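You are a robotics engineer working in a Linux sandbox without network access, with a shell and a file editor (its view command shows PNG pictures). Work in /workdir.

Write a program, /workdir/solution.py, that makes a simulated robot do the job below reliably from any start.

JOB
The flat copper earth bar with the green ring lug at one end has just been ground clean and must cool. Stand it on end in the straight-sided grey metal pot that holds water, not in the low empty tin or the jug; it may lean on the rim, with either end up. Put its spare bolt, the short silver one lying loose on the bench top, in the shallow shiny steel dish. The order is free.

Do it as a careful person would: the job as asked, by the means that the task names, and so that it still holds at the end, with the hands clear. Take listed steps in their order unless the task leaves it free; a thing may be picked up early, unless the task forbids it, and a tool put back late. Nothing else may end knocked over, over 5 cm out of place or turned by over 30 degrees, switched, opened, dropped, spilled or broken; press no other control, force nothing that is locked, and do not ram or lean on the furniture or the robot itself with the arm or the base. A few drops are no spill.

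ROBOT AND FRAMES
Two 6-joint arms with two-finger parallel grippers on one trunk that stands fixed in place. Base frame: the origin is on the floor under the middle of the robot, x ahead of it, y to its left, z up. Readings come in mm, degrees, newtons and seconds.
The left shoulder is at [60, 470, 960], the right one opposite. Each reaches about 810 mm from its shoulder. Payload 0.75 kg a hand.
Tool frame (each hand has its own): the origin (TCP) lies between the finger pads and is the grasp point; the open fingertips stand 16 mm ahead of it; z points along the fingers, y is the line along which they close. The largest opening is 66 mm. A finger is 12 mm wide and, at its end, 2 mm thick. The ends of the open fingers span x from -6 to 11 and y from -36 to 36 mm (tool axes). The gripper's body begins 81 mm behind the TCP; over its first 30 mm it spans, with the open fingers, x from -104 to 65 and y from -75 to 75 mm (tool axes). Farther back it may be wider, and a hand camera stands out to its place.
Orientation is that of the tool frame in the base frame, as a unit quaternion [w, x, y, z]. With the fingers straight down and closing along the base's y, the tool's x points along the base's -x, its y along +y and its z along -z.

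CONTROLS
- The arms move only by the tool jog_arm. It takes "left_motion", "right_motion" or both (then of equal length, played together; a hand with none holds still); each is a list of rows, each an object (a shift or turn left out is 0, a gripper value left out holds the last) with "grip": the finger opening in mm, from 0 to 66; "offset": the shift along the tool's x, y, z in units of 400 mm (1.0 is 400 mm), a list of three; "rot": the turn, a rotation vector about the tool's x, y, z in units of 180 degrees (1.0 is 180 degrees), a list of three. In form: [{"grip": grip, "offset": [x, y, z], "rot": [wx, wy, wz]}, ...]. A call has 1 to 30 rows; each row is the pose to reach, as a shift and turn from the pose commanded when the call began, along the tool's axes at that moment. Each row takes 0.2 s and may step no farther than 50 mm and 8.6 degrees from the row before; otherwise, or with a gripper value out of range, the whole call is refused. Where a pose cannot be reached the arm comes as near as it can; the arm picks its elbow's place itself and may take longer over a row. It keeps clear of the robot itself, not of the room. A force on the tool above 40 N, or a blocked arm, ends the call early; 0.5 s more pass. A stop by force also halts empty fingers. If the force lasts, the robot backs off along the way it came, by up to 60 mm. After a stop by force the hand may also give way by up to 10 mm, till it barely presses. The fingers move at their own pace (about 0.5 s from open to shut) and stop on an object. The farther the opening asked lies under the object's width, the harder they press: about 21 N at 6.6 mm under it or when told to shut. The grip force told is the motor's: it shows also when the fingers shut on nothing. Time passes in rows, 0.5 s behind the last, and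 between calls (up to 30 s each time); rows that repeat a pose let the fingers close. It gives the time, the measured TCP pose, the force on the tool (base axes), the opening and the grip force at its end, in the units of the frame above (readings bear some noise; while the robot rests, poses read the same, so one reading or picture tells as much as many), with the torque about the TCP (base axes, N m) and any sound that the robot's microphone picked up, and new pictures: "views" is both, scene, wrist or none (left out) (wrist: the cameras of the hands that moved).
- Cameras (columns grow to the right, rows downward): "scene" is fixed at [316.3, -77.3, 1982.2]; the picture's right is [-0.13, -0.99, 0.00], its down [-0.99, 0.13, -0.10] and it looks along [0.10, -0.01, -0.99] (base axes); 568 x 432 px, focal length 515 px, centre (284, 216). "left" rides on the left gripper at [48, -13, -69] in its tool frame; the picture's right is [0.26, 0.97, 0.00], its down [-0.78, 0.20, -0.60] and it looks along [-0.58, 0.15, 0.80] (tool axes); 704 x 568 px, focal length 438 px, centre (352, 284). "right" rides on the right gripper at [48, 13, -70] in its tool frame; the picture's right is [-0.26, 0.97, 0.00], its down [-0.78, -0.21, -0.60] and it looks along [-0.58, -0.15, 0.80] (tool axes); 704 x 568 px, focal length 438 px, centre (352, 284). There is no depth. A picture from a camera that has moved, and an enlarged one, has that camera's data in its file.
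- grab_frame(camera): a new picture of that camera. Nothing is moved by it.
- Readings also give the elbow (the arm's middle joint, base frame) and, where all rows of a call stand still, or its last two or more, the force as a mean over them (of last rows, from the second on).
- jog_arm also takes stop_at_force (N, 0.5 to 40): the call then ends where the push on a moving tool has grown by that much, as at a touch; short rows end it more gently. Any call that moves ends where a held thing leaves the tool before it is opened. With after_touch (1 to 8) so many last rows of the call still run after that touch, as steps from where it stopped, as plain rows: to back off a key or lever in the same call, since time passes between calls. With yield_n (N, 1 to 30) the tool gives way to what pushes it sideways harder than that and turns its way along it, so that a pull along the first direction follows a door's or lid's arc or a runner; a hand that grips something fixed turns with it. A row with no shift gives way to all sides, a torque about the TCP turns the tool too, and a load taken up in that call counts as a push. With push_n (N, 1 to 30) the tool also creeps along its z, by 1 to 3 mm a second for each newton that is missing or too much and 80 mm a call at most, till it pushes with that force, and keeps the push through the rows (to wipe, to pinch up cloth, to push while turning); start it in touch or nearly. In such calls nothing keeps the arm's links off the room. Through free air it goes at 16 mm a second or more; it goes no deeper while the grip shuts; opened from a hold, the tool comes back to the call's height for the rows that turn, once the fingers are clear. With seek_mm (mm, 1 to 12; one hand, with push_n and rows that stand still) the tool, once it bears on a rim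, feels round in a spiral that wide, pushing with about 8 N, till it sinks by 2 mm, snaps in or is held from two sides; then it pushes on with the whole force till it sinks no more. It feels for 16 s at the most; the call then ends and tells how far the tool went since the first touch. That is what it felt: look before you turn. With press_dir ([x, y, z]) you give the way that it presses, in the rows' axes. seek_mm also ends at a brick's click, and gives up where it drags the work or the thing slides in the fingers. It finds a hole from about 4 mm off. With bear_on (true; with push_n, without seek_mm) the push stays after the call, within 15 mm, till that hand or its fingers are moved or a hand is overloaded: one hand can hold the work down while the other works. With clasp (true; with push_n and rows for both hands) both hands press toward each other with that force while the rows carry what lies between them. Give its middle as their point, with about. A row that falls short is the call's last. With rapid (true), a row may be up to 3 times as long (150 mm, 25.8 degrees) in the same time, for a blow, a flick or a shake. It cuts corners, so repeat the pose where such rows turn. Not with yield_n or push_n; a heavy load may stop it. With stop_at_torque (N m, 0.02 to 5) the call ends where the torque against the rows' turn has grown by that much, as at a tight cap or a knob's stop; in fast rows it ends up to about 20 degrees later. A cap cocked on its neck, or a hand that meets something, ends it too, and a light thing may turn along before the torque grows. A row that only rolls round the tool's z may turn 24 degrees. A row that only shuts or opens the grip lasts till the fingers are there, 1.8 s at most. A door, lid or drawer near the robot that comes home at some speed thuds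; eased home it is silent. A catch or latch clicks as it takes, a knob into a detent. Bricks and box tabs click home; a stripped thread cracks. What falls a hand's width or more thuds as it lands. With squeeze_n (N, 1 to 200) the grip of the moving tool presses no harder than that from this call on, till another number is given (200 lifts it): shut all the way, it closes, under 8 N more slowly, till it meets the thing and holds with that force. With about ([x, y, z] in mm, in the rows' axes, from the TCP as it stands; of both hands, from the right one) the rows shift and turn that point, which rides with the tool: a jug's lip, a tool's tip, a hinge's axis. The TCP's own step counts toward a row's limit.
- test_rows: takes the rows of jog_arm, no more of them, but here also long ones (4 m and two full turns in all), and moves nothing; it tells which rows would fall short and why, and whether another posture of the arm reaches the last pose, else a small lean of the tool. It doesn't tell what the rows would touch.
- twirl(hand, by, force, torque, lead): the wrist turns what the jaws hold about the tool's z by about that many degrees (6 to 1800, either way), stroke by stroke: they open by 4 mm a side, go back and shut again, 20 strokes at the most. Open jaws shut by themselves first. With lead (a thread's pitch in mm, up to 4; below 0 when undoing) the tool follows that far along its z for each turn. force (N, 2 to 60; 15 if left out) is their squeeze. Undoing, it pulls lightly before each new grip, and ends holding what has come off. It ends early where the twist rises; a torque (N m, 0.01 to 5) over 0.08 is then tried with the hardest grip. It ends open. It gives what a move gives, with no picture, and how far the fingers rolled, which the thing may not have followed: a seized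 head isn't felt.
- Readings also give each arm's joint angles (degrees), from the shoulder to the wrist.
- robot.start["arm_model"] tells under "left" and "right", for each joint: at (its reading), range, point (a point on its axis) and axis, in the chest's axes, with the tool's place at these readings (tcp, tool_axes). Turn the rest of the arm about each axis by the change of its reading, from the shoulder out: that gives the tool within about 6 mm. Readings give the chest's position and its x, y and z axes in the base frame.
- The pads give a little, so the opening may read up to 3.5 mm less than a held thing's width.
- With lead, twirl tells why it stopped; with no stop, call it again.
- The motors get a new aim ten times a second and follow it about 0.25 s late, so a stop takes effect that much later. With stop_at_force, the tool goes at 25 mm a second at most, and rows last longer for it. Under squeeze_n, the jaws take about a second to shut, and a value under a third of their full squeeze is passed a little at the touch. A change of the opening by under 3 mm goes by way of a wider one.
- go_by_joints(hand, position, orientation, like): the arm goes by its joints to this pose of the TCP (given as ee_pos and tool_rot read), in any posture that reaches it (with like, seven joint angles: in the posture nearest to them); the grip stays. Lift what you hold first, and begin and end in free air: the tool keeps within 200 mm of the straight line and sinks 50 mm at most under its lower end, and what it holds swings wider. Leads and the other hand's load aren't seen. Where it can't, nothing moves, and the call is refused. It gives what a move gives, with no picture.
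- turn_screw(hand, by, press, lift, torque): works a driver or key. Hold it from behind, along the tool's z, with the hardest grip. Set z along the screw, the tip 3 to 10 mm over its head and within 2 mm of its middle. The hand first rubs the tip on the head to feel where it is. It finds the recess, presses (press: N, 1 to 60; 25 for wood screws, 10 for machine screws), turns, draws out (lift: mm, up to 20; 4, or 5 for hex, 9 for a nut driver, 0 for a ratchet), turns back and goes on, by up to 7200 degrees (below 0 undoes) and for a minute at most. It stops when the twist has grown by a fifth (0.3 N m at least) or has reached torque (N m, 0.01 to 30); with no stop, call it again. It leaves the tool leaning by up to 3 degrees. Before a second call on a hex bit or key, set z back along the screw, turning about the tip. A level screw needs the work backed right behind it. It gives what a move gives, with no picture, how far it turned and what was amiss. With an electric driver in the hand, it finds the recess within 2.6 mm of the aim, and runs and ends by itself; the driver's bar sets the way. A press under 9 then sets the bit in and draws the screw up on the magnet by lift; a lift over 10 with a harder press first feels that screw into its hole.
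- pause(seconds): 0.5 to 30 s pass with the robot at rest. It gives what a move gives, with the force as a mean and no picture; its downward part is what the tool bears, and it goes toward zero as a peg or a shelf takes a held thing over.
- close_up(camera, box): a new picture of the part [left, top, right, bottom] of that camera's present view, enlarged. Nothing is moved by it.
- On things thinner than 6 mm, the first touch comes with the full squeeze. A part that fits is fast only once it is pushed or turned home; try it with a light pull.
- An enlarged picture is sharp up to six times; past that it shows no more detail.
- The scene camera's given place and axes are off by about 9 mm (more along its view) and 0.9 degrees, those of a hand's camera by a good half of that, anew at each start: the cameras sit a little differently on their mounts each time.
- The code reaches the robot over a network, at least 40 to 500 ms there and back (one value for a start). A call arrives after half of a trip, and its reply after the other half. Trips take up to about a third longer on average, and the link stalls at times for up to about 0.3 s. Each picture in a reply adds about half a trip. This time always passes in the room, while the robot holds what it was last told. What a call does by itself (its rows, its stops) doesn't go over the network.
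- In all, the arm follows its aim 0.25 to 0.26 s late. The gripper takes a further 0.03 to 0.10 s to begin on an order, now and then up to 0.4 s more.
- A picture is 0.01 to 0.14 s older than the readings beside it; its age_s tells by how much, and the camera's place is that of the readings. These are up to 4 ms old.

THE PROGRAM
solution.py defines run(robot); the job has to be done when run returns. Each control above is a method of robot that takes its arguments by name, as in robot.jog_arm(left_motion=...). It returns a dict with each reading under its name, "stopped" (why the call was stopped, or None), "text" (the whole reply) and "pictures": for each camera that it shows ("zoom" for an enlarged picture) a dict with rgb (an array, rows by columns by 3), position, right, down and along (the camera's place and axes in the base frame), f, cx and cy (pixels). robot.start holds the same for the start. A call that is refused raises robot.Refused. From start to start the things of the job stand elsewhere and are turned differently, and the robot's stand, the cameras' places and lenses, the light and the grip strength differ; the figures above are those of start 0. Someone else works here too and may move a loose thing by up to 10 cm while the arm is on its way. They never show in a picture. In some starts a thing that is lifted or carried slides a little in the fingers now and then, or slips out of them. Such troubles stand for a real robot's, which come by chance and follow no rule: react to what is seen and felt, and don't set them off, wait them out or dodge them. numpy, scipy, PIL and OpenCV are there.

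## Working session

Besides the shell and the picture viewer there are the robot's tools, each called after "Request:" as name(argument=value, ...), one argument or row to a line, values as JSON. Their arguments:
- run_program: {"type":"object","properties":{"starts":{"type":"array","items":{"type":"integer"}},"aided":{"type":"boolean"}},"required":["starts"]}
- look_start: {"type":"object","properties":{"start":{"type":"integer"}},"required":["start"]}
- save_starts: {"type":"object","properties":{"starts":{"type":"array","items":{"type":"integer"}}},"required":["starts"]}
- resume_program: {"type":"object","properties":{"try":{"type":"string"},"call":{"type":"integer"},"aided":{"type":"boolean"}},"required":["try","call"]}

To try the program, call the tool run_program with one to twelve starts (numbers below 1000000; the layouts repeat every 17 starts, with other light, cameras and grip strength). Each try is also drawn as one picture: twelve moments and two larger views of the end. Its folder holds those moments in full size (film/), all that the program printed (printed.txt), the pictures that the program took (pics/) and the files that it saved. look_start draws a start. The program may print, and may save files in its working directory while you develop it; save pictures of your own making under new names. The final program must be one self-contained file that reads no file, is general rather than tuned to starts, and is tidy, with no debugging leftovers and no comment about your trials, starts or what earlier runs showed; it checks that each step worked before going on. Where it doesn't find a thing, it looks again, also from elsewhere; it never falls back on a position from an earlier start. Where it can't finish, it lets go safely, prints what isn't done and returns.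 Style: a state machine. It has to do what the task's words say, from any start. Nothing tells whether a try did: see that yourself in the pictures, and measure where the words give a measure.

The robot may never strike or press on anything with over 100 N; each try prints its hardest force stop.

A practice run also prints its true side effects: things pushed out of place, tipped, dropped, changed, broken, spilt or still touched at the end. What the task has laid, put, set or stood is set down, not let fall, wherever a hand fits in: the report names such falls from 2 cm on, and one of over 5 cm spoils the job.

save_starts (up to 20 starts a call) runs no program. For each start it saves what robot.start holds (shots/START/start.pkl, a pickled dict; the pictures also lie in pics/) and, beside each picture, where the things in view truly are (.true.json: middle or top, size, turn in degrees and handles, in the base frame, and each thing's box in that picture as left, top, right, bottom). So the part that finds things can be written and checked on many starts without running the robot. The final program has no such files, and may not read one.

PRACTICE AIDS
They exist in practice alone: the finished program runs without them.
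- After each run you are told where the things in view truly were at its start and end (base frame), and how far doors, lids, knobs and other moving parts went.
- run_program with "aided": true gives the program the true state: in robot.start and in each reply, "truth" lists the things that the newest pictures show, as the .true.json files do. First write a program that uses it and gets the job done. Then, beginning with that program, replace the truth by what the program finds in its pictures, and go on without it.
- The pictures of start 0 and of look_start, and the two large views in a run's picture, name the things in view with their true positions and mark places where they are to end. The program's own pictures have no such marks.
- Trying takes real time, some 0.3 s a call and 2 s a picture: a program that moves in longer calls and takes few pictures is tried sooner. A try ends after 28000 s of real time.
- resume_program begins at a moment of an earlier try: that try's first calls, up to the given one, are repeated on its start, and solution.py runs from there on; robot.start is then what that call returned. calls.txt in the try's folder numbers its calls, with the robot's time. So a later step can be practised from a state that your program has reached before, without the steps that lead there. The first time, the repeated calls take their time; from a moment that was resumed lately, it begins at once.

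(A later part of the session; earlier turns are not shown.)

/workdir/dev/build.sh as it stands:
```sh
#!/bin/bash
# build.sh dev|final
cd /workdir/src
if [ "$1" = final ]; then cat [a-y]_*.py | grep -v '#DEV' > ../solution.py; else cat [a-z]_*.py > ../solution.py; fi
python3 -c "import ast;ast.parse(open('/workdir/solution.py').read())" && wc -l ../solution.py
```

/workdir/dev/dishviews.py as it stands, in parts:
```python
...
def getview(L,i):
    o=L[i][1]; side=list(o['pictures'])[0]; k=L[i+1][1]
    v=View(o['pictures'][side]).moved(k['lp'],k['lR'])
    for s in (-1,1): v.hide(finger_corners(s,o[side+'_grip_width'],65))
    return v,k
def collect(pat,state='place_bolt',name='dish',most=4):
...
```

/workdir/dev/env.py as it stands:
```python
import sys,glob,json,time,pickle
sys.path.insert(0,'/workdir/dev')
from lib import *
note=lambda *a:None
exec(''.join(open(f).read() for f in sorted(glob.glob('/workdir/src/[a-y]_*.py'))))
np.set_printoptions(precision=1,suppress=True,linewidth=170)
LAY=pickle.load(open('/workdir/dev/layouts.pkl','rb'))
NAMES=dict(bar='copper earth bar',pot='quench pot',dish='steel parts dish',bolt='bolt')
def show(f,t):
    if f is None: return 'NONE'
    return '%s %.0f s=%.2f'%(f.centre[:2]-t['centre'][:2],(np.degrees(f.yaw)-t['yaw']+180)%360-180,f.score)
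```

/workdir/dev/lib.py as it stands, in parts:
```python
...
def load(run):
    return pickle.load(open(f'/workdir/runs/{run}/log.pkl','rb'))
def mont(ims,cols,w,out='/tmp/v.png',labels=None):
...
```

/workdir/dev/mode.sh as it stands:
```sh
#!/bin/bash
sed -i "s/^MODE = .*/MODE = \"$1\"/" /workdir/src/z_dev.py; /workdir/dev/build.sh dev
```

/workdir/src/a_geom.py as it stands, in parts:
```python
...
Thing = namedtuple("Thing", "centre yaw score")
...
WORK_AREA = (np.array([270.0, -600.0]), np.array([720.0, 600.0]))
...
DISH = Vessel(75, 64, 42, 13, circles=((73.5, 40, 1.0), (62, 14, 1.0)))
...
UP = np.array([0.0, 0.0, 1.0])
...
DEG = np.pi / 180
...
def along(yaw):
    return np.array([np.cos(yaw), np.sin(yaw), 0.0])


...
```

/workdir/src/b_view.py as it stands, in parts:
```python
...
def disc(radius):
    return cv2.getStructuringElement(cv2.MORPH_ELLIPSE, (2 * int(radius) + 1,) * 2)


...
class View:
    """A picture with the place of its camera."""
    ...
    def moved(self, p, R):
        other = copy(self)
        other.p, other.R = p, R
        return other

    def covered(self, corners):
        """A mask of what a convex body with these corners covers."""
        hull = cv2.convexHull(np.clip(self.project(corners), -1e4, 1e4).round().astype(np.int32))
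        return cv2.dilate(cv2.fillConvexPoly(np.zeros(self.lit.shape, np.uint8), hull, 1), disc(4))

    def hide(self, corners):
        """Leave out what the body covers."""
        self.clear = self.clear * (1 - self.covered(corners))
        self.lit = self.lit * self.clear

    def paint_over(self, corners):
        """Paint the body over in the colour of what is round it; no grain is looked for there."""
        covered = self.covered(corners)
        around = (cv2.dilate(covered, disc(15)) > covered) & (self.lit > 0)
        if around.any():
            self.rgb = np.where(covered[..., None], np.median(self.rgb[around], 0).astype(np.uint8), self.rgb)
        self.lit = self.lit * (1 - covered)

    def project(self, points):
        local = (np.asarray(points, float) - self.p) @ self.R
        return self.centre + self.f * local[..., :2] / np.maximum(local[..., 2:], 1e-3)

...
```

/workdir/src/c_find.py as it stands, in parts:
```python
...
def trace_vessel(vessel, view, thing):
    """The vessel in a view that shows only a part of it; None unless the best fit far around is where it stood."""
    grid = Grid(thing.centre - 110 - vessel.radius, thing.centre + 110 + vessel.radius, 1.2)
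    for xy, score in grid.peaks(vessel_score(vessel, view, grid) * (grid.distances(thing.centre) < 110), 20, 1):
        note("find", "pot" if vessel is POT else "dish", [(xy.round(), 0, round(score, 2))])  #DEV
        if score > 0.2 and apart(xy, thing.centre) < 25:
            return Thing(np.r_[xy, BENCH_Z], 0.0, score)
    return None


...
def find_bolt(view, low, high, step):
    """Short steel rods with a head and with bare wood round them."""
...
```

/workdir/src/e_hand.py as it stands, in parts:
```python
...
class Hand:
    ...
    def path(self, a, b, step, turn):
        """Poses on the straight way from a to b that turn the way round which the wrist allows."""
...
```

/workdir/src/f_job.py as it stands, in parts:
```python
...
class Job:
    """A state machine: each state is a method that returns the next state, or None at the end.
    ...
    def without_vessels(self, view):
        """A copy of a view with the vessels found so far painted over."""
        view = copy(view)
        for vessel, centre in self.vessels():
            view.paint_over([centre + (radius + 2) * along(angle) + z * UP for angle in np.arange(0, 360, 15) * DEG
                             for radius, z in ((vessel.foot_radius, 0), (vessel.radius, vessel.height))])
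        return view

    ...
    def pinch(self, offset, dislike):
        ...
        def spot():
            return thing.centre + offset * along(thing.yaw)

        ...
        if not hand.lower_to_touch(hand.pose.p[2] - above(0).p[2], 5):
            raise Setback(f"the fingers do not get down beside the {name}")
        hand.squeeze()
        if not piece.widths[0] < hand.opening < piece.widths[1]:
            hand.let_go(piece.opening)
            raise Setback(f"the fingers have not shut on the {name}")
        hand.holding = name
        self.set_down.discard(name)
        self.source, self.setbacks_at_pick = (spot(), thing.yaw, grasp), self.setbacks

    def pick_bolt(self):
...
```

```bash
cd /workdir/dev; cat > /tmp/x.py <<'E'
import sys; sys.path.insert(0,'/workdir/dev')
from dishviews import *
D=collect('027_start62',most=4)+collect('026_start5*',most=2)
ims=[]
for tag,j,v,k,c,s in D:
    w=v.moved(k['p'],k['R']); im=(v.rgb*(0.5+0.5*v.clear[...,None])).astype(np.uint8)
    for r,z,_ in DISH.circles:
        for p in w.project([c+r*along(a)+z*UP for a in np.arange(0,360,10)*DEG]): cv2.circle(im,tuple(np.clip(p,-99,999).astype(int).tolist()),3,(255,0,0),-1)
    ims.append(im); print(tag,j,s)
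mont(ims,4,400)
E
python3 /tmp/x.py; grep -h -A1 "^look" /workdir/runs/02[67]*/trace.txt | grep -A1 UNSURE | head -40; for d in /workdir/runs/02[567]*; do echo -n "$(basename $d): "; awk '/^==/{s=$2} s=="place_bolt" && /find dish/{printf "%s ", $NF}' $d/trace.txt; echo; done
```

```text
027_start62:28 0 0.63
027_start62:31 1 0.2
027_start62:40 0 0.58
027_start62:43 1 0.18
026_start51:83 0 0.47
026_start51:86 1 0.28
026_start54:29 0 0.63
026_start54:32 1 0.27
look UNSURE [-2.6 13.1  1.5] [-0.7 -0.9 -1.1] (78, 69) pose [497.8 -62.3 934.7]
find dish [(array([501., -49.]), 0, 0.27), (array([493.,  11.]), 0, 0.18)]
--
look UNSURE [ -3.2 -11.9   2.3] [-1.  -0.  -1.5] (84, 78) pose [ 369.2 -241.7  936.2]
find dish [(array([ 367., -234.]), 0, 0.16), (array([ 338., -215.]), 0, 0.11)]
--
look UNSURE [ -4.5 -11.    2.9] [-1.2 -0.2 -1.6] (82, 79) pose [ 365.  -244.6  934.1]
find dish [(array([ 365., -239.]), 0, 0.16), (array([ 338., -215.]), 0, 0.1)]
--
look UNSURE [ -4.3 -11.6   2.2] [-1.  -0.3 -1.5] (83, 74) pose [ 365.7 -242.8  934.5]
find dish [(array([ 365., -239.]), 0, 0.16), (array([ 339., -214.]), 0, 0.1)]
--
look UNSURE [ -4.6 -11.1   3.1] [-1.3 -0.2 -1.6] (81, 74) pose [ 366.6 -241.6  934.7]
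find dish [(array([ 365., -238.]), 0, 0.15), (array([ 339., -211.]), 0, 0.09)]
--
look UNSURE [ -3.1 -12.2   3.3] [-1.1  0.1 -1.4] (81, 71) pose [ 370.1 -240.4  935.6]
find dish [(array([ 367., -235.]), 0, 0.16), (array([ 410., -199.]), 0, 0.09)]
--
look UNSURE [ -4.3 -11.4   3. ] [-1.1 -0.2 -1.5] (83, 79) pose [ 365.7 -241.7  933.3]
find dish [(array([ 365., -239.]), 0, 0.15), (array([ 339., -211.]), 0, 0.1)]
--
look UNSURE [ -4.3 -11.3   3. ] [-1.2 -0.2 -1.5] (85, 77) pose [ 365.  -242.9  934. ]
find dish [(array([ 365., -239.]), 0, 0.16), (array([ 339., -212.]), 0, 0.11)]
--
look UNSURE [ -4.5 -11.2   3.1] [-1.3 -0.2 -1.6] (83, 76) pose [ 364.8 -242.1  933.8]
find dish [(array([ 365., -239.]), 0, 0.16), (array([ 339., -211.]), 0, 0.1)]
--
look UNSURE [ -3.4 -11.6   3.8] [-1.3  0.2 -1.6] (78, 73) pose [ 369.9 -240.2  937.2]
find dish [(array([ 365., -235.]), 0, 0.16), (array([ 337., -215.]), 0, 0.1)]
--
look UNSURE [ -4.5 -11.    2.8] [-1.2 -0.2 -1.5] (85, 75) pose [ 367.5 -244.2  934.5]
find dish [(array([ 365., -238.]), 0, 0.16), (array([ 339., -212.]), 0, 0.09)]
--
look UNSURE [ -4.4 -11.4   2.9] [-1.2 -0.3 -1.5] (73, 71) pose [ 365.7 -242.7  934. ]
find dish [(array([ 365., -238.]), 0, 0.16), (array([ 338., -212.]), 0, 0.1)]
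--
look UNSURE [ -4.4 -11.5   2.8] [-1.2 -0.3 -1.5] (82, 77) pose [ 365.2 -242.8  932.4]
find dish [(array([ 365., -239.]), 0, 0.14), (array([ 339., -211.]), 0, 0.1)]
--
look UNSURE [ -3.  -11.4   3.7] [-1.4  0.2 -1.6] (78, 76) pose [ 371.6 -238.7  936.1]
025_start52: 0.47)] 0.4)] 
025_start53: 0.36)] 0.44)] 
025_start54: 0.35)] 0.26)] 0.34)] 0.25)] 0.34)] 0.25)] 0.34)] 0.25)] 0.35)] 0.26)] 0.34)] 0.25)] 0.34)] 0.25)] 0.34)] 0.25)] 0.35)] 0.27)] 
025_start55: 0.39)] 0.3)] 
025_start56: 0.44)] 0.31)] 
025_start57: 0.28)] 0.31)] 
025_start64: 0.44)] 0.44)] 
025_start66: 0.49)] 0.55)] 
025_start67: 0.34)] 0.26)] 0.3)] 0.38)] 
026_start51: 0.2)] 0.28)] 
026_start54: 0.17)] 0.18)] 
026_start60: 0.49)] 0.14)] 
026_start61: 0.68)] 0.33)] 
026_start62: 0.63)] 0.11)] 0.6)] 0.1)] 0.59)] 0.1)] 0.22)] 0.09)] 0.62)] 0.09)] 0.59)] 0.1)] 0.6)] 0.11)] 0.23)] 0.1)] 0.57)] 0.1)] 0.21)] 0.09)] 0.22)] 0.1)] 0.59)] 0.1)] 0.61)] 0.08)] 0.6)] 0.09)] 0.23)] 0.08)] 0.22)] 0.09)] 0.61)] 0.12)] 
026_start65: 0.18)] 0.11)] 
026_start67: 0.48)] 0.16)] 
026_start75: 0.51)] 0.56)] 
026_start76: 0.26)] 0.42)] 
026_start79: 
027_start62: 0.63)] 0.2)] 0.58)] 0.18)] 0.56)] 0.19)] 0.59)] 0.18)] 0.62)] 0.21)] 
027_start79: 0.49)] 0.46)] 
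```

View /tmp/v.png

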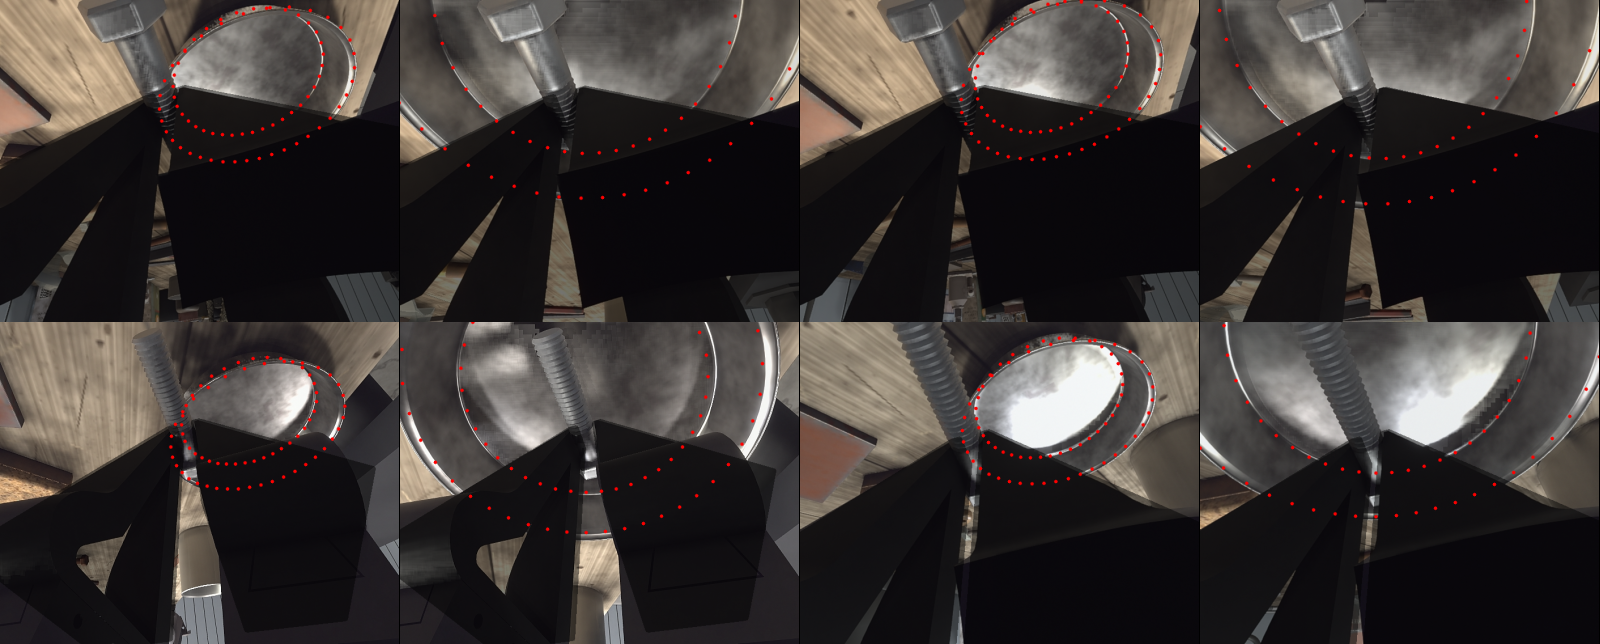

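```bash
cd /workdir; sed -i 's/if score > 0.2 and apart(xy, thing.centre) < 25:/if score > 0.1 and apart(xy, thing.centre) < 25:/' src/c_find.py; grep -n -E "^==|find |look|SETBACK|pic" runs/026_start79/trace.txt | cut -c1-170 | head -50; cat dev/t_bolt2.py
```

```text
1:== survey
4:  [3] pic ['scene'] 
5:  [4] pic ['zoom'] 
6:find dish [(array([ 361., -221.]), 0, 0.7)]
7:  [5] pic ['zoom'] 
8:find bolt [(array([ 414., -371.]), 204, 0.96)]
9:  [6] pic ['zoom'] 
10:find pot [(array([372.,  45.]), 0, 0.77)]
11:  [7] pic ['zoom'] 
12:find bar [(array([427., 237.]), 140, 0.86)]
13:== pick_bolt
16:  [9] pic ['right'] 
18:look  [-6.   2.2  0.7] [-1.7 -1.  -1.5] (182, 169) pose [ 381.8 -380.8 1031.1]
19:find bolt [(array([ 416., -371.]), 201, 0.92)]
21:  [12] pic ['right'] 
23:look  [-8.   3.5  2.3] [-1.2 -0.7 -1. ] (162, 132) pose [ 415.5 -366.9  929.5]
25:SETBACK the bolt is not where it was
26:== back_off
28:== survey
30:  [16] pic ['scene'] 
31:  [17] pic ['zoom'] 
32:find dish [(array([ 361., -221.]), 0, 0.7)]
34:  [18] pic ['zoom'] 
35:find bolt [(array([ 413., -310.]), 142, 0.74)]
36:  [19] pic ['zoom'] 
37:find pot [(array([372.,  45.]), 0, 0.77)]
38:  [20] pic ['zoom'] 
39:find bar [(array([427., 237.]), 140, 0.86)]
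40:== pick_bolt
43:  [22] pic ['right'] 
45:look  [-8.   3.4  1.1] [-1.3 -1.8 -1.7] (109, 100) pose [ 430.1 -328.2 1030.6]
46:find bolt [(array([ 412., -309.]), 140, 0.66)]
47:SETBACK the bolt is not where it was
48:== back_off
49:== survey
51:  [25] pic ['scene'] 
52:  [26] pic ['zoom'] 
53:find dish [(array([ 361., -221.]), 0, 0.7)]
55:  [27] pic ['zoom'] 
56:find pot [(array([372.,  45.]), 0, 0.77)]
57:  [28] pic ['zoom'] 
58:find bar [(array([427., 237.]), 140, 0.86)]
59:== search
61:  [30] pic ['left'] 
63:look  [-6.8 -2.9 -1.4] [-1.4 -1.   0.3] (66, 63) pose [ 390.7  440.5 1087.2]
64:find bolt [(array([374., 394.]), 276, 0.18), (array([378., 496.]), 90, 0.07)]
67:  [33] pic ['left'] 
69:look  [-4.8 -0.8 -0.6] [-2.  -0.5  0.2] (54, 49) pose [ 403.   444.5 1085.2]
70:find bolt [(array([541., 350.]), 120, 0.32), (array([679., 545.]), 125, 0.23)]
73:  [36] pic ['left'] 
import sys,glob,re,pickle,numpy as np,importlib.util
def mod(p,n):
    sp=importlib.util.spec_from_file_location(n,p); m=importlib.util.module_from_spec(sp); sp.loader.exec_module(m); return m
A,B=mod('/tmp/old_sol.py','a'),mod('/workdir/solution.py','b')
def views(M,L,i):
    o=L[i][1]; side=list(o['pictures'])[0]; k=L[i+1][1]
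    v=M.View(o['pictures'][side]).moved(k['lp'],k['lR'])
    for s in (-1,1): v.hide(M.finger_corners(s,o[side+'_grip_width'],65))
    return v.moved(k['p'],k['R'])
for d in sorted(glob.glob('/workdir/runs/01[58]_*'))+['/workdir/runs/022_start45']:
    T=open(d+'/trace.txt').read().split('\n'); L=pickle.load(open(d+'/log.pkl','rb')); out=[]
    for l in T:
        m=re.match(r" +\[(\d+)\] pic \['(\w+)",l)
        if m: i,cam=int(m[1]),m[2]
        m=re.match(r'find bolt \[\(array\(\[([^]]*)\]',l)
        if m and cam!='zoom':
            c=np.r_[np.array(m[1].split(','),float),860]
            r=[]
            for M in (A,B):
                f=M.find_bolt(views(M,L,i),c[:2]-20,c[:2]+20,0.8); r.append(round(float(f[0].score),2) if f else None)
            out.append(tuple(r))
    print(d[-11:],out)
```

```bash
cd /workdir/dev; cat > /tmp/x.py <<'E'
import sys; sys.path.insert(0,'/workdir/dev')
from dishviews import *
L=load('026_start79')
class J: pass
j=Job.__new__(Job); j.things={'dish':Thing(np.array([361,-221,860.]),0,1),'pot':Thing(np.array([372,45,860.]),0,1)}
ims=[]
for i in (18,22,25,26):
    if 'right' in L[i][1]['pictures']:
        v,k=getview(L,i); v=v.moved(k['p'],k['R'])
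    else: v=View(list(L[i][1]['pictures'].values())[0])
    w=j.without_vessels(v)
    c=np.array([413,-310.,860])
    print(i,[(t.centre[:2].round(),round(np.degrees(t.yaw)),round(t.score,2)) for t in find_bolt(v,c[:2]-20,c[:2]+20,0.8)[:1]],[(t.centre[:2].round(),round(np.degrees(t.yaw)),round(t.score,2)) for t in find_bolt(w,c[:2]-20,c[:2]+20,0.8)[:1]])
    if i==25: print([(t.centre[:2].round(),round(t.score,2)) for t in find_bolt(w,*WORK_AREA,1.8)])
    ims.append(w.rgb)
mont(ims,4,400)
E
python3 /tmp/x.py
```

```text
18 [(array([ 414., -309.]), 139, np.float64(0.73))] [(array([ 420., -316.]), 322, np.float64(0.7))]
22 [(array([ 412., -309.]), 141, np.float64(0.66))] [(array([ 412., -309.]), 140, np.float64(0.73))]
25 [(array([ 413., -310.]), 140, np.float64(0.69))] [(array([ 425., -320.]), 321, np.float64(0.59))]
[(array([ 425., -320.]), np.float64(0.56)), (array([ 669., -174.]), np.float64(0.48)), (array([ 338., -596.]), np.float64(0.4)), (array([ 367., -623.]), np.float64(0.37))]
26 [(array([ 413., -310.]), 143, np.float64(0.73))] [(array([ 420., -315.]), 323, np.float64(0.7))]
```

View /tmp/v.png

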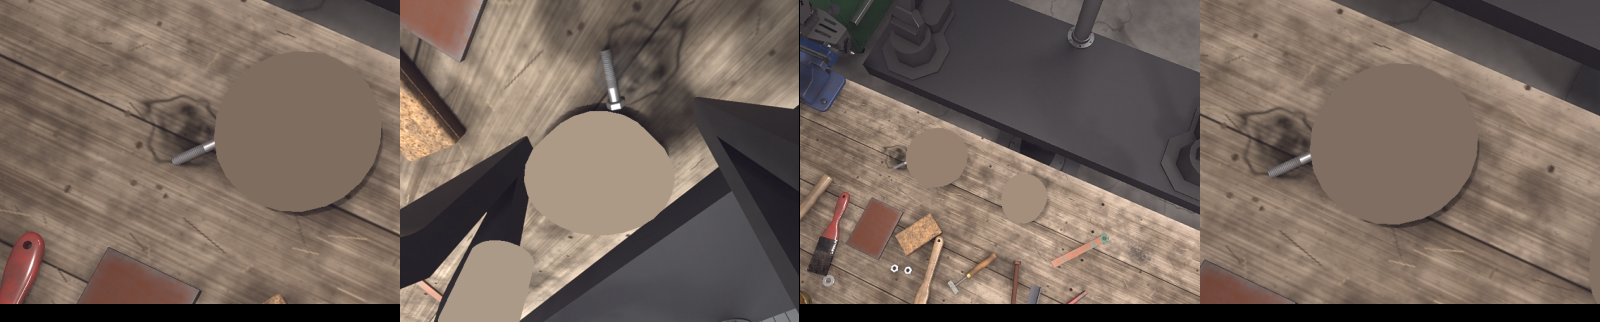

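```bash
cd /workdir; python3 - <<'E'
p='src/b_view.py'; s=open(p).read()
s=s.replace("""        return cv2.dilate(cv2.fillConvexPoly(np.zeros(self.lit.shape, np.uint8), hull, 1), disc(4))
""","""        return cv2.fillConvexPoly(np.zeros(self.lit.shape, np.uint8), hull, 1)
""")
s=s.replace("self.clear = self.clear * (1 - self.covered(corners))","self.clear = self.clear * (1 - cv2.dilate(self.covered(corners), disc(4)))")
s=s.replace("self.lit = self.lit * (1 - covered)","self.lit = self.lit * (1 - cv2.dilate(covered, disc(4)))")
open(p,'w').write(s)
E
cd dev; python3 /tmp/x.py; cat t_all.py
```

```text
18 [(array([ 414., -309.]), 139, np.float64(0.73))] [(array([ 414., -311.]), 142, np.float64(0.74))]
22 [(array([ 412., -309.]), 141, np.float64(0.66))] [(array([ 412., -309.]), 140, np.float64(0.71))]
25 [(array([ 413., -310.]), 140, np.float64(0.69))] [(array([ 419., -314.]), 320, np.float64(0.69))]
[(array([ 419., -314.]), np.float64(0.66)), (array([ 669., -174.]), np.float64(0.48)), (array([ 338., -596.]), np.float64(0.4)), (array([ 367., -623.]), np.float64(0.37))]
26 [(array([ 413., -310.]), 143, np.float64(0.73))] [(array([ 419., -314.]), 323, np.float64(0.73))]
from env import *
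views=[(s,View(pickle.load(open(f'../shots/{s}/start.pkl','rb'))['pictures']['scene'])) for s in range(17)]
views+=[(s,View([r for t,r in load(f'008_start{s}') if t=='scene'][0]['pictures']['scene'])) for s in range(17,26)]
for s,sc in views:
    T=LAY[s%17];t0=time.time()
    r={k:globals()['find_'+k](sc,*WORK_AREA,1.8) for k in NAMES}
    print(s,*[k+' '+show(r[k],T[NAMES[k]]) for k in r],find_bolt.all[2:3],find_bar.all[1:2],round(time.time()-t0,1))
```

View /tmp/v.png

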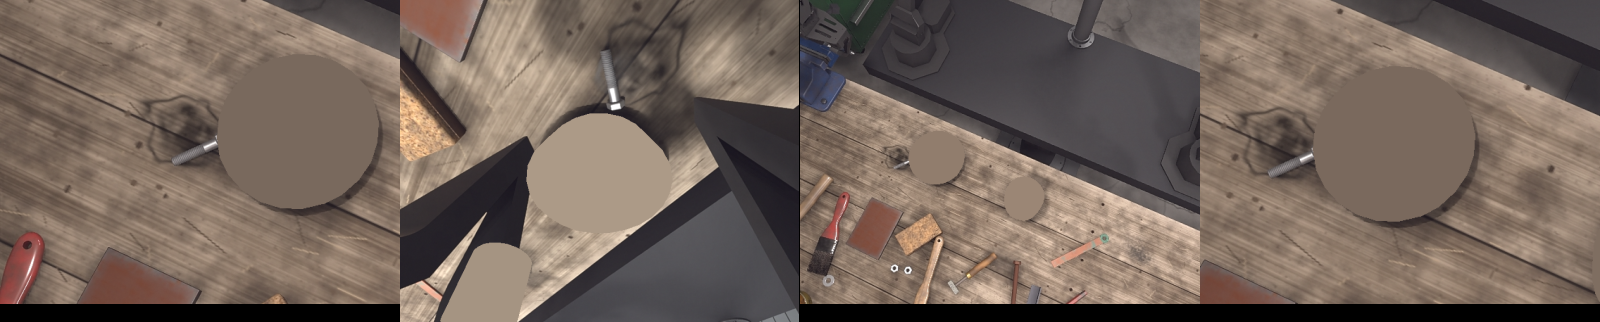

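```bash
cd /workdir; python3 - <<'E'
p='src/f_job.py'; s=open(p).read()
s=s.replace("""        self.source, self.setbacks_at_pick = (spot(), thing.yaw, grasp), self.setbacks
""","""        self.source = spot(), thing.yaw, grasp._replace(turn=heading - thing.yaw)
        self.setbacks_at_pick = self.setbacks
""")
open(p,'w').write(s)
E
dev/mode.sh "blind lay"
```

```text
1230 ../solution.py
```

Request:
run_program(
  starts=[45,47,52,53],
  aided=true,
)

```text
start 45: the program ran to its end; ended at 416 s after 251 calls; force stops 0; side effects: none; picture: runs/028_start45/film.png
truly, at the start (base frame, mm): copper earth bar middle [433.0, 237.0, 862.0], turned 140.0 degrees; quench pot middle [379.0, 43.0, 910.0], turned 89.0 degrees; bolt middle [422.0, -375.0, 868.0], turned 22.0 degrees; steel parts dish middle [368.0, -223.0, 881.0], turned -127.0 degrees; stone cover middle [325.0, 667.0, 975.0], turned to 0.0 degrees (shut 0.0, open 85.0); plaited rope middle [471.0, 758.0, 971.0]; sanding block middle [575.0, -175.0, 875.0], turned -32.0 degrees; plaited rope middle [582.0, 684.0, 949.0]; plaited rope middle [500.0, 785.0, 986.0]; plaited rope middle [476.0, 804.0, 982.0]; steel base plate middle [610.0, -295.0, 865.0], turned -90.0 degrees; bit case lid middle [581.0, 763.0, 991.0], turned to -0.0 degrees (shut 0.0, open 110.0); upturned wooden box middle [509.0, 779.0, 910.0], turned -90.0 degrees; pliers handle middle [575.0, 779.0, 1004.0], turned to 0.0 degrees (shut 0.0, open 30.0); bit case middle [579.0, 763.0, 973.0], turned -82.0 degrees
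truly, at the end (base frame, mm): copper earth bar middle [426.0, 321.0, 862.0], turned 136.0 degrees; quench pot middle [379.0, 43.0, 910.0], turned 89.0 degrees; bolt middle [370.0, -217.0, 882.0], turned 89.0 degrees; steel parts dish middle [367.0, -223.0, 881.0], turned -127.0 degrees; stone cover middle [325.0, 667.0, 975.0], turned to 0.0 degrees (shut 0.0, open 85.0); vice jaw middle [258.0, -685.0, 930.0], slid to 0.0 (shut 0.0, open 80.0); vice screw bar middle [183.0, -685.0, 906.0], turned to 0.0 degrees (shut 0.0, open 200.0); plaited rope middle [582.0, 684.0, 949.0]; upturned wooden box middle [509.0, 779.0, 910.0], turned -90.0 degrees
truly, parts that move: stone cover turns from 0 (shut) to 85 (open) degrees: 0 at the start, 0 to 0 on the way, 0 at the end; bit case lid turns from 0 (shut) to 110 (open) degrees: -0 at the start, -0 to -0 on the way, -0 at the end; pliers handle turns from 0 (shut) to 30 (open) degrees: 0 at the start, 0 to 0 on the way, 0 at the end; vice jaw slides from 0 (shut) to 80 (open) mm: 0 at the start, 0 to 0 on the way, 0 at the end; vice screw bar turns from 0 (shut) to 200 (open) degrees: 0 at the start, 0 to 0 on the way, 0 at the end; rag drawer slides from 0 (shut) to 320 (open) mm: 0 at the start, 0 to 0 on the way, 0 at the end; right bit case catch turns from 0 (shut) to 70 (open) degrees: -0 at the start, -0 to -0 on the way, -0 at the end; jack release valve turns from 0 (shut) to 180 (open) degrees: 0 at the start, 0 to 0 on the way, 0 at the end
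pick_bolt: the bolt is not where it was
pick_bar: the bar has slipped out of the fingers
place_bar: forced
lay_down: the left arm does not reach where it was sent
lay_down: the left arm does not reach where it was sent
lay_down: the left arm does not reach where it was sent
lay_down: the left arm does not reach where it was sent
lay_down: the left arm does not reach where it was sent
lay_down: the left arm does not reach where it was sent
lay_down: the left arm does not reach where it was sent
lay_down: the left arm does not reach where it was sent
lay_down: the left arm does not reach where it was sent
lay_down: the left arm does not reach where it was sent
lay_down: the left arm does not reach where it was sent
lay_down: the left arm does not reach where it was sent
lay_down: the left arm does not reach where it was sent
lay_down: the left arm does not reach where it was sent
lay_down: the left arm does not reach where it was sent
lay_down: the left arm does not reach where it was sent
lay_down: the left arm does not reach where it was sent
lay_down: the left arm does not reach where it was sent
lay_down: the left arm does not reach where it was sent
lay_down: the left arm does not reach where it was sent
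lay_down: the left arm does not reach where it was sent
lay_down: the left arm does not reach where it was sent
lay_down: the left arm does not reach where it was sent
lay_down: the left arm does not reach where it was sent
lay_down: the left arm does not reach where it was sent
survey: the bar has slipped out of the fingers
The bolt is in the dish.
NOT DONE: the bar is not seen in the pot.

start 47: the program ran to its end; ended at 397 s after 280 calls; force stops 0; side effects: earth strap is still touched; picture: runs/028_start47/film.png
truly, at the start (base frame, mm): copper earth bar middle [523.0, 325.0, 862.0], turned 148.0 degrees; quench pot middle [460.0, 76.0, 910.0], turned 3.0 degrees; bolt middle [443.0, -212.0, 868.0], turned 0.0 degrees; steel parts dish middle [428.0, -82.0, 881.0], turned 79.0 degrees
truly, at the end (base frame, mm): copper earth bar middle [353.0, 421.0, 1061.0], turned 138.0 degrees; quench pot middle [460.0, 76.0, 910.0], turned 3.0 degrees; bolt middle [431.0, -82.0, 882.0], turned -110.0 degrees; steel parts dish middle [427.0, -82.0, 881.0], turned 79.0 degrees; vice jaw middle [358.0, -585.0, 930.0], slid to 0.0 (shut 0.0, open 80.0); vice screw bar middle [283.0, -585.0, 906.0], turned to 0.0 degrees (shut 0.0, open 200.0); centre punch middle [685.0, 350.0, 866.0], turned -32.0 degrees
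truly, parts that move: vice jaw slides from 0 (shut) to 80 (open) mm: 0 at the start, 0 to 0 on the way, 0 at the end; vice screw bar turns from 0 (shut) to 200 (open) degrees: 0 at the start, 0 to 0 on the way, 0 at the end; grinder drawer slides from 0 (shut) to 320 (open) mm: 0 at the start, 0 to 0 on the way, 0 at the end; tool drawer slides from 0 (shut) to 320 (open) mm: 0 at the start, 0 to 0 on the way, 0 at the end; rag drawer slides from 0 (shut) to 320 (open) mm: 0 at the start, 0 to 0 on the way, 0 at the end
pick_bolt: the bolt is not where it was
place_bar: forced
lay_down: the left arm does not reach where it was sent
lay_down: the left arm does not reach where it was sent
lay_down: the left arm does not reach where it was sent
lay_down: the left arm does not reach where it was sent
lay_down: the left arm does not reach where it was sent
lay_down: the left arm does not reach where it was sent
lay_down: the left arm does not reach where it was sent
lay_down: the left arm does not reach where it was sent
lay_down: the left arm does not reach where it was sent
lay_down: the left arm does not reach where it was sent
lay_down: the left arm does not reach where it was sent
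lay_down: the left arm does not reach where it was sent
lay_down: the left arm does not reach where it was sent
lay_down: the left arm does not reach where it was sent
lay_down: the left arm does not reach where it was sent
lay_down: the left arm does not reach where it was sent
lay_down: the left arm does not reach where it was sent
lay_down: the left arm does not reach where it was sent
lay_down: the left arm does not reach where it was sent
lay_down: the left arm does not reach where it was sent
lay_down: the left arm does not reach where it was sent
lay_down: the left arm does not reach where it was sent
lay_down: the left arm does not reach where it was sent
lay_down: the left arm does not reach where it was sent
lay_down: the left arm does not reach where it was sent
lay_down: the left arm does not reach where it was sent
lay_down: the left arm does not reach where it was sent
lay_down: the left arm does not reach where it was sent
lay_down: the left arm does not reach where it was sent
lay_down: the left arm does not reach where it was sent
lay_down: the left arm does not reach where it was sent
lay_down: the left arm does not reach where it was sent
lay_down: the left arm does not reach where it was sent
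lay_down: the left arm does not reach where it was sent
The bolt is in the dish.
NOT DONE: the bar is not seen in the pot.

start 52: the program ran to its end; ended at 375 s after 198 calls; force stops 0; side effects: none; picture: runs/028_start52/film.png
truly, at the start (base frame, mm): copper earth bar middle [564.0, 330.0, 862.0], turned -16.0 degrees; quench pot middle [562.0, 137.0, 910.0], turned -164.0 degrees; bolt middle [442.0, -196.0, 868.0], turned 171.0 degrees; steel parts dish middle [508.0, -70.0, 881.0], turned -27.0 degrees
truly, at the end (base frame, mm): copper earth bar middle [524.0, 145.0, 949.0], turned 4.0 degrees; quench pot middle [562.0, 137.0, 910.0], turned -164.0 degrees; bolt middle [560.0, -15.0, 882.0], turned -127.0 degrees; steel parts dish middle [565.0, -9.0, 881.0], turned -24.0 degrees; vice screw bar middle [333.0, -535.0, 906.0], turned to 0.0 degrees (shut 0.0, open 200.0); vice jaw middle [407.0, -535.0, 930.0], slid to 0.0 (shut 0.0, open 80.0)
truly, parts that move: tool drawer slides from 0 (shut) to 320 (open) mm: 0 at the start, 0 to 0 on the way, 0 at the end; rag drawer slides from 0 (shut) to 320 (open) mm: 0 at the start, 0 to 0 on the way, 0 at the end; vice jaw slides from 0 (shut) to 80 (open) mm: 0 at the start, 0 to 0 on the way, 0 at the end; vice screw bar turns from 0 (shut) to 200 (open) degrees: 0 at the start, 0 to 0 on the way, 0 at the end
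place_bolt: the dish is not where it was
place_bar: forced
The bolt is in the dish.
The bar is in the pot.

start 53: the program ran to its end; ended at 379 s after 222 calls; force stops 0; side effects: none; picture: runs/028_start53/film.png
truly, at the start (base frame, mm): copper earth bar middle [486.0, 226.0, 862.0], turned 2.0 degrees; quench pot middle [549.0, 103.0, 910.0], turned -175.0 degrees; bolt middle [482.0, -366.0, 868.0], turned 81.0 degrees; steel parts dish middle [470.0, -163.0, 881.0], turned -37.0 degrees
truly, at the end (base frame, mm): copper earth bar middle [529.0, 137.0, 949.0], turned -64.0 degrees; quench pot middle [549.0, 103.0, 910.0], turned -175.0 degrees; bolt middle [476.0, -157.0, 881.0], turned 65.0 degrees; steel parts dish middle [468.0, -163.0, 881.0], turned -36.0 degrees; vice jaw middle [358.0, -585.0, 930.0], slid to 0.0 (shut 0.0, open 80.0); vice screw bar middle [283.0, -585.0, 906.0], turned to 0.0 degrees (shut 0.0, open 200.0)
truly, parts that move: vice jaw slides from 0 (shut) to 80 (open) mm: 0 at the start, 0 to 0 on the way, 0 at the end; vice screw bar turns from 0 (shut) to 200 (open) degrees: 0 at the start, 0 to 0 on the way, 0 at the end; grinder drawer slides from 0 (shut) to 320 (open) mm: 0 at the start, 0 to 0 on the way, 0 at the end; tool drawer slides from 0 (shut) to 320 (open) mm: 0 at the start, 0 to 0 on the way, 0 at the end; rag drawer slides from 0 (shut) to 320 (open) mm: 0 at the start, 0 to 0 on the way, 0 at the end
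pick_bolt: the bolt is not where it was
pick_bolt: the bolt has slipped out of the fingers
back_off: the right arm was stopped: stopped in row 1 (right hand): the held thing left the tool; the commanded pose is now the measured one
place_bar: forced
pick_bar: the bar has slipped out of the fingers
The bolt is in the dish.
The bar is in the pot.
```

```bash
cd /workdir; grep -n -E "^grasp" runs/028_*/trace.txt; awk '/== lay_down/{n++} n==1' runs/028_start47/trace.txt | cut -c1-330 | head -22; echo; awk '/== lay_down/{n++} n==1' runs/028_start52/trace.txt | cut -c1-250 | head -40
```

```text
runs/028_start45/trace.txt:40:grasp [180.  10.] 81.15 0.0
runs/028_start45/trace.txt:57:grasp [180.  10.] 89.8 51.84
runs/028_start45/trace.txt:149:grasp [180. -10.] 59.7 63.83
runs/028_start45/trace.txt:190:grasp [180.   0.] 49.81 63.07
runs/028_start47/trace.txt:41:grasp [180.  10.] 49.33 0.0
runs/028_start47/trace.txt:57:grasp [ 0. 10.] 55.22 22.03
runs/028_start47/trace.txt:156:grasp [180.   0.] 47.98 131.67
runs/028_start52/trace.txt:72:grasp [ 0. 10.] 127.53 24.41
runs/028_start52/trace.txt:174:grasp [ 0. 10.] 116.92 64.92
runs/028_start52/trace.txt:283:grasp [ 0. 10.] 112.31 61.42
runs/028_start53/trace.txt:60:grasp [ 0. 10.] 138.78 58.39
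runs/028_start53/trace.txt:82:grasp [180.  10.] 115.95 59.63
runs/028_start53/trace.txt:124:grasp [180.  10.] 128.96 54.6
runs/028_start53/trace.txt:216:grasp [ 0. 20.] 82.65 34.58
runs/028_start53/trace.txt:306:grasp [ 0. 20.] 92.2 35.22
runs/028_start53/trace.txt:349:grasp [ 0. 20.] 90.15 38.29
== lay_down
  [142] l t=206 p=[ 373.5  420.4 1129.8] lag=[0. 0. 0.] F=[2.1, 0.2, 3.0] w=17.1 q=[ 16   8  70  -8 125  -9] ['left hand out of reach, approached as far as the arm can: row 7 (row 7: joint 5 at its end (1 is at the shoulder); short by 5.0 mm and 2.0 degrees)']
SETBACK the left arm does not reach where it was sent
== back_off
== survey
  [143] l t=208 p=[ 435.9  462.9 1125.7] lag=[  1.9  -1.4 -14.5] F=[14.3, -0.9, 6.0] w=17.1 q=[  3   6  70   0 107   3] 
  [144] pic ['scene'] [(' bar', [438.0, 451.0, 1056.0], 22.0, 95, [970.0, 1142.0]), ('bolt', [431.0, -82.0, 882.0], -110.0, 1, [873.0, 890.0])]
  [145] pic ['zoom'] [(' bar', [439.0, 451.0, 1056.0], 21.0, 95, [970.0, 1142.0]), ('bolt', [431.0, -82.0, 882.0], -110.0, 1, [873.0, 890.0])]
find dish [(array([430., -69.]), 0, 0.69)]
bolt_in_dish 0.82
  [146] pic ['zoom'] [(' bar', [439.0, 452.0, 1056.0], 21.0, 95, [970.0, 1142.0]), ('bolt', [431.0, -82.0, 882.0], -110.0, 1, [873.0, 890.0])]
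find pot [(array([465.,  87.]), 0, 0.81)]

== lay_down
  [153] l t=238 p=[ 523.9  344.5 1126.1] lag=[0.  2.  0.1] F=[-27.0, 7.3, -19.6] w=17.3 q=[ 14  28  37   2 108  -1] 
  [154] pic ['left'] [(' bar', [540.0, 343.0, 1061.0], -13.0, 74, [978.0, 1145.0]), ('bolt', [560.0, -15.0, 882.0], -127.0, 1, [873.0, 890.0])]
look  [-2.6 -0.3 -4.1] [ 1.4 -2.1  1.4] (136, 121) pose [ 529.9  346.4 1124.7]
  [156] l t=243 p=[ 580.9  326.5 1020.6] lag=[-0.8 -0.1  4.6] F=[-3.4, 0.2, 1.9] w=17.3 q=[14 34 47  3 90 -3] 
  [157] l t=244 p=[ 580.6  326.6 1016.1] lag=[-1.1  0.   0.1] F=[-23.0, 4.4, -8.8] w=17.9 q=[14 34 47  3 91 -3] 
  [158] l t=246 p=[555.2 333.8 967.7] lag=[  0.7  -0.9 -16.5] F=[25.5, -7.4, 3.3] w=17.9 q=[14 28 66  3 79 -4] 
  [159] l t=248 p=[534.3 339.6 941.3] lag=[  0.6  -1.4 -14.6] F=[23.4, -6.2, 0.4] w=17.9 q=[14 25 78  3 71 -4] 
  [160] l t=249 p=[519.6 343.2 909.2] lag=[ -1.   -1.7 -13.6] F=[21.4, -5.5, -1.7] w=17.9 q=[14 23 86  3 64 -5] 
  [161] l t=251 p=[516.2 344.3 887.8] lag=[ 0.1 -1.9  0.4] F=[8.2, -2.4, 2.7] w=17.9 q=[14 23 91  3 58 -5] 
  [162] pic ['left'] [(' bar', [558.0, 330.0, 870.0], -17.0, 6, [860.0, 881.0]), ('bolt', [560.0, -15.0, 882.0], -127.0, 1, [873.0, 890.0])]
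look  [-2.7  0.1  0.6] [ 1.5 -2.   0.1] (185, 170) pose [515.9 344.8 892.1]
  [164] l t=254 p=[516.4 344.5 891.2] lag=[ 0.4 -2.1  1.1] F=[7.5, -2.5, 4.4] w=17.9 q=[14 23 91  3 57 -5] 
  [165] l t=255 p=[516.8 344.4 891. ] lag=[ 0.8 -2.2  2.9] F=[3.5, -0.8, 4.4] w=17.9 q=[14 23 91  3 57 -5] 
  [166] l t=256 p=[516.6 344.4 890. ] lag=[ 0.6 -2.2  3.9] F=[6.0, -1.9, 5.1] w=17.9 q=[14 23 91  3 57 -5] 
  [167] l t=257 p=[516.8 344.4 889. ] lag=[ 0.8 -2.2  4.9] F=[3.6, -0.6, 6.4] w=17.9 q=[14 23 92  4 56 -5] 
  [168] l t=258 p=[517.1 344.3 887.6] lag=[ 1.1 -2.3  5.5] F=[3.9, -1.4, 5.2] w=17.9 q=[14 24 92  4 56 -5] 
  [169] l t=260 p=[516.9 344.4 884.4] lag=[ 0.9 -2.2  4.3] F=[-0.1, -0.7, 5.2] w=17.9 q=[14 24 92  4 56 -5] 
  [170] l t=261 p=[517.2 344.4 883. ] lag=[ 1.2 -2.2  4.9] F=[3.7, -1.3, 5.8] w=17.9 q=[14 24 92  4 56 -5] 
  [171] l t=262 p=[517.3 344.2 881. ] lag=[ 1.3 -2.4  4.9] F=[3.6, -1.2, 6.4] w=17.9 q=[14 24 92  4 55 -5] 
  [172] l t=263 p=[517.4 344.2 879.4] lag=[ 1.4 -2.4  5.3] F=[1.4, -0.1, 6.4] w=17.9 q=[14 24 92  4 55 -5] 
  [173] l t=264 p=[518.4 344.1 879. ] lag=[ 2.4 -2.5  6.9] F=[2.0, -0.9, 9.2] w=17.9 q=[14 24 92  4 55 -5] 
  [174] l t=265 p=[518.7 344.  878.5] lag=[ 2.7 -2.6  8.4] F=[1.9, -2.1, 9.9] w=18.0 q=[14 24 92  4 54 -5] 
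  [175] l t=266 p=[519.  344.  877.5] lag=[ 3.  -2.6  9.4] F=[7.0, -0.5, 13.0] w=18.0 q=[14 24 92  4 54 -5] 
  [176] l t=267 p=[519.1 344.1 877.4] lag=[ 3.1 -2.5 11.3] F=[6.0, -0.9, 17.3] w=17.9 q=[14 24 92  4 54 -5] 
  [177] l t=268 p=[519.1 344.1 877.3] lag=[ 3.1 -2.5 13.2] F=[6.8, -1.7, 19.9] w=17.9 q=[14 24 93  4 54 -5] 
  [178] l t=269 p=[518.9 344.1 877.5] lag=[ 2.9 -2.5  6.4] F=[-0.2, -0.6, 6.4] w=17.9 q=[14 24 93  4 54 -5] 
touch -0.02
  [179] l t=271 p=[516.9 338.2 878. ] lag=[ 0.9 -8.4  6.9] F=[-6.6, -2.2, 4.3] w=34.9 q=[15 24 92  4 54 -5] 
== back_off
  [180] l t=274 p=[ 519.7  338.8 1031.1] lag=[  2.8   0.6 -18.9] F=[-2.3, 1.2, -8.8] w=36.0 q=[14 19 70  4 84 -4] 
== survey
  [181] l t=276 p=[ 281.2  490.1 1157. ] lag=[ 3.9  0.  -3.6] F=[11.2, -0.6, 9.2] w=65.9 q=[ -6 -22  94   1 109  -6] 
  [182] pic ['scene'] [('bolt', [560.0, -15.0, 882.0], -127.0, 1, [873.0, 890.0])]
  [183] pic ['zoom'] [('bolt', [560.0, -15.0, 882.0], -127.0, 1, [873.0, 890.0])]
find dish [(array([559.,  -1.]), 0, 0.67)]
bolt_in_dish 0.87
  [184] pic ['zoom'] [('bolt', [560.0, -15.0, 882.0], -127.0, 1, [873.0, 890.0])]
find pot [(array([557., 142.]), 0, 0.79)]
bar_in_pot 0 0.03
```

```bash
cd /workdir; for s in 45 47 53; do grep -E "^==|^find|^look|SETBACK|grasp|again" runs/028_start$s/trace.txt | cut -c1-170 | head -32; echo; done
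```

```text
== survey
== search
look  [ 7.2 21.9  8. ] [-1.9 -0.4  0.5] (168, 163) pose [ 404.1  463.6 1098.6]
find dish []
find bolt [(array([385., 416.]), 268, 0.17), (array([392., 513.]), 270, 0.06)]
look  [ 5.1 21.1  9.4] [-2.1 -0.1  0.4] (178, 170) pose [ 400.9  438.5 1087.9]
find dish []
find bolt [(array([575., 367.]), 169, 0.67)]
look  [ 4.9 16.2  6.8] [-2.1  0.4  0.5] (185, 171) pose [ 399.5  264.9 1087.6]
find dish []
find bolt [(array([573., 362.]), 180, 0.36)]
look  [ 3.1 15.8  6.6] [-2.   0.6  0.2] (204, 170) pose [ 401.6  267.8 1082.3]
find dish [(array([579., 135.]), 0, 0.24)]
find bolt [(array([571., 356.]), 192, 0.32), (array([703., 315.]), 315, 0.3)]
look  [ 3.2 14.1  5.9] [-2.   0.7  0.2] (202, 175) pose [ 362.3  134.6 1086.5]
find dish [(array([402.,  30.]), 0, 0.43)]
find bolt [(array([359.,  92.]), 216, 0.34)]
look  [ 2.6 13.3  4. ] [-1.8  0.8 -0.3] (203, 153) pose [ 400.6   88.3 1086.4]
find bolt [(array([446., 109.]), 150, 0.71), (array([598., 176.]), 183, 0.49)]
== pick_bolt
grasp [180.  10.] 81.15 0.0
look  [ 4.4 15.3  4. ] [-1.9  0.7  0.2] (206, 182) pose [ 427.   125.1 1027.7]
find bolt []
SETBACK the bolt is not where it was
== back_off
== survey
find dish [(array([ 372., -209.]), 0, 0.65)]
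find bolt [(array([ 426., -362.]), 203, 0.96)]
== pick_bolt
grasp [180.  10.] 89.8 51.84
look  [ 5.2 12.9  1.1] [-1.  -2.2 -2.2] (186, 167) pose [ 403.5 -361.9 1031.5]
find bolt [(array([ 427., -361.]), 202, 0.92)]

== survey
== search
look  [ 6.1 16.7  6.9] [1.6 2.3 3.1] (110, 109) pose [ 405.5  458.3 1096.4]
find dish [(array([294., 542.]), 0, 0.17)]
find bolt [(array([347., 562.]), 271, 0.3), (array([483., 507.]), 272, 0.17)]
look  [ 4.3 17.2  4.3] [0.1 2.3 2.8] (147, 145) pose [ 400.4  441.1 1081.7]
find dish [(array([451., 304.]), 0, 0.14)]
find bolt [(array([667., 456.]), 180, 0.34), (array([704., 443.]), 133, 0.3)]
look  [ 5.1 15.7  4.4] [2.2 1.4 3.1] (164, 149) pose [ 399.5  270.4 1090.5]
find dish [(array([490., 413.]), 0, 0.13)]
find bolt []
look  [ 4.6 15.6  2.9] [0.9 1.4 3.1] (181, 171) pose [ 401.   268.  1081.9]
find dish [(array([566., 153.]), 0, 0.15)]
find bolt [(array([693., 273.]), 183, 0.52)]
look  [ 4.6 15.6  2.1] [2.4 0.9 3.1] (168, 146) pose [ 360.5  137.8 1091.2]
find dish [(array([521.,  78.]), 0, 0.42), (array([479.,  76.]), 0, 0.28)]
find bolt [(array([458., 130.]), 190, 0.18)]
look  [ 4.5 15.   0.6] [1.  0.8 3.4] (197, 174) pose [ 400.3   89.5 1092.4]
find bolt [(array([477., 139.]), 225, 0.77), (array([503., -36.]), 315, 0.43)]
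== pick_bolt
grasp [180.  10.] 49.33 0.0
look  [ 4.9 15.6  1. ] [1.6 0.8 3.2] (181, 151) pose [ 443.5  137.7 1033.9]
find bolt [(array([476., 157.]), 187, 0.58)]
SETBACK the bolt is not where it was
== back_off
== survey
find dish [(array([430., -69.]), 0, 0.69)]
find bolt [(array([ 446., -199.]), 182, 0.97)]
== pick_bolt
grasp [ 0. 10.] 55.22 22.03
look  [2.9 8.2 0.2] [-1.7  1.8 -4.2] (79, 69) pose [ 474.1 -192.6 1031.6]
find bolt [(array([ 444., -199.]), 178, 0.94)]

== survey
== search
look  [ 4.7 11.9  8.4] [-7.4 -1.5  3.3] (140, 133) pose [ 402.1  455.8 1099.1]
find dish []
find bolt [(array([345., 566.]), 102, 0.31), (array([481., 510.]), 270, 0.18)]
look  [ 1.  10.   6.7] [-8.1 -0.8  3.5] (153, 147) pose [ 397.6  439.2 1083.6]
find dish [(array([570., 321.]), 0, 0.13)]
find bolt [(array([676., 459.]), -21, 0.43), (array([481., 510.]), 272, 0.18)]
look  [-0.3  9.   7.6] [-7.1  1.7  2.8] (187, 162) pose [ 398.2  271.7 1093.5]
find dish [(array([294., 399.]), 0, 0.16), (array([294., 273.]), 0, 0.13)]
find bolt [(array([504., 398.]), 253, 0.05)]
look  [-3.8  8.7  4.3] [-7.5  2.6  3.3] (193, 166) pose [ 397.4  268.4 1078.6]
find dish []
find bolt []
look  [-1.9  9.1  9.5] [-6.1  3.4  1.8] (174, 153) pose [ 360.9  138.  1097.6]
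find dish [(array([277., 129.]), 0, 0.19), (array([457., 285.]), 0, 0.18)]
find bolt [(array([544., 154.]), 190, 0.15)]
look  [-2.2  8.7  4.1] [-6.2  4.2  1.8] (174, 159) pose [ 401.5   90.5 1076.2]
find dish [(array([657., 129.]), 0, 0.29)]
find bolt [(array([649.,  70.]), 159, 0.42), (array([679.,  64.]), 0, 0.41)]
look  [3.4 2.  6.7] [0.5 2.  2.5] (62, 59) pose [ 397.2 -442.6 1093.9]
find dish [(array([ 429., -563.]), 0, 0.22), (array([ 428., -604.]), 0, 0.22)]
find bolt [(array([ 484., -376.]), 257, 0.52), (array([ 452., -503.]), 358, 0.44)]
look  [1.9 1.5 2.8] [-0.7  1.9  2.5] (61, 54) pose [ 400.2 -441.9 1079.5]
find dish [(array([ 422., -561.]), 0, 0.2)]
find bolt [(array([ 487., -362.]), 263, 0.97)]
look  [3.6 0.8 6. ] [-0.3  1.6  2.7] (106, 87) pose [ 398.3 -275.8 1095.8]
find dish [(array([ 474., -160.]), 0, 0.69), (array([ 292., -250.]), 0, 0.13)]
== pick_bolt
grasp [ 0. 10.] 138.78 58.39
look  [4.5 2.3 3.9] [-0.4  1.6  2.6] (134, 118) pose [ 489.3 -338.2 1026. ]
find bolt [(array([ 487., -364.]), 262, 0.95)]
```

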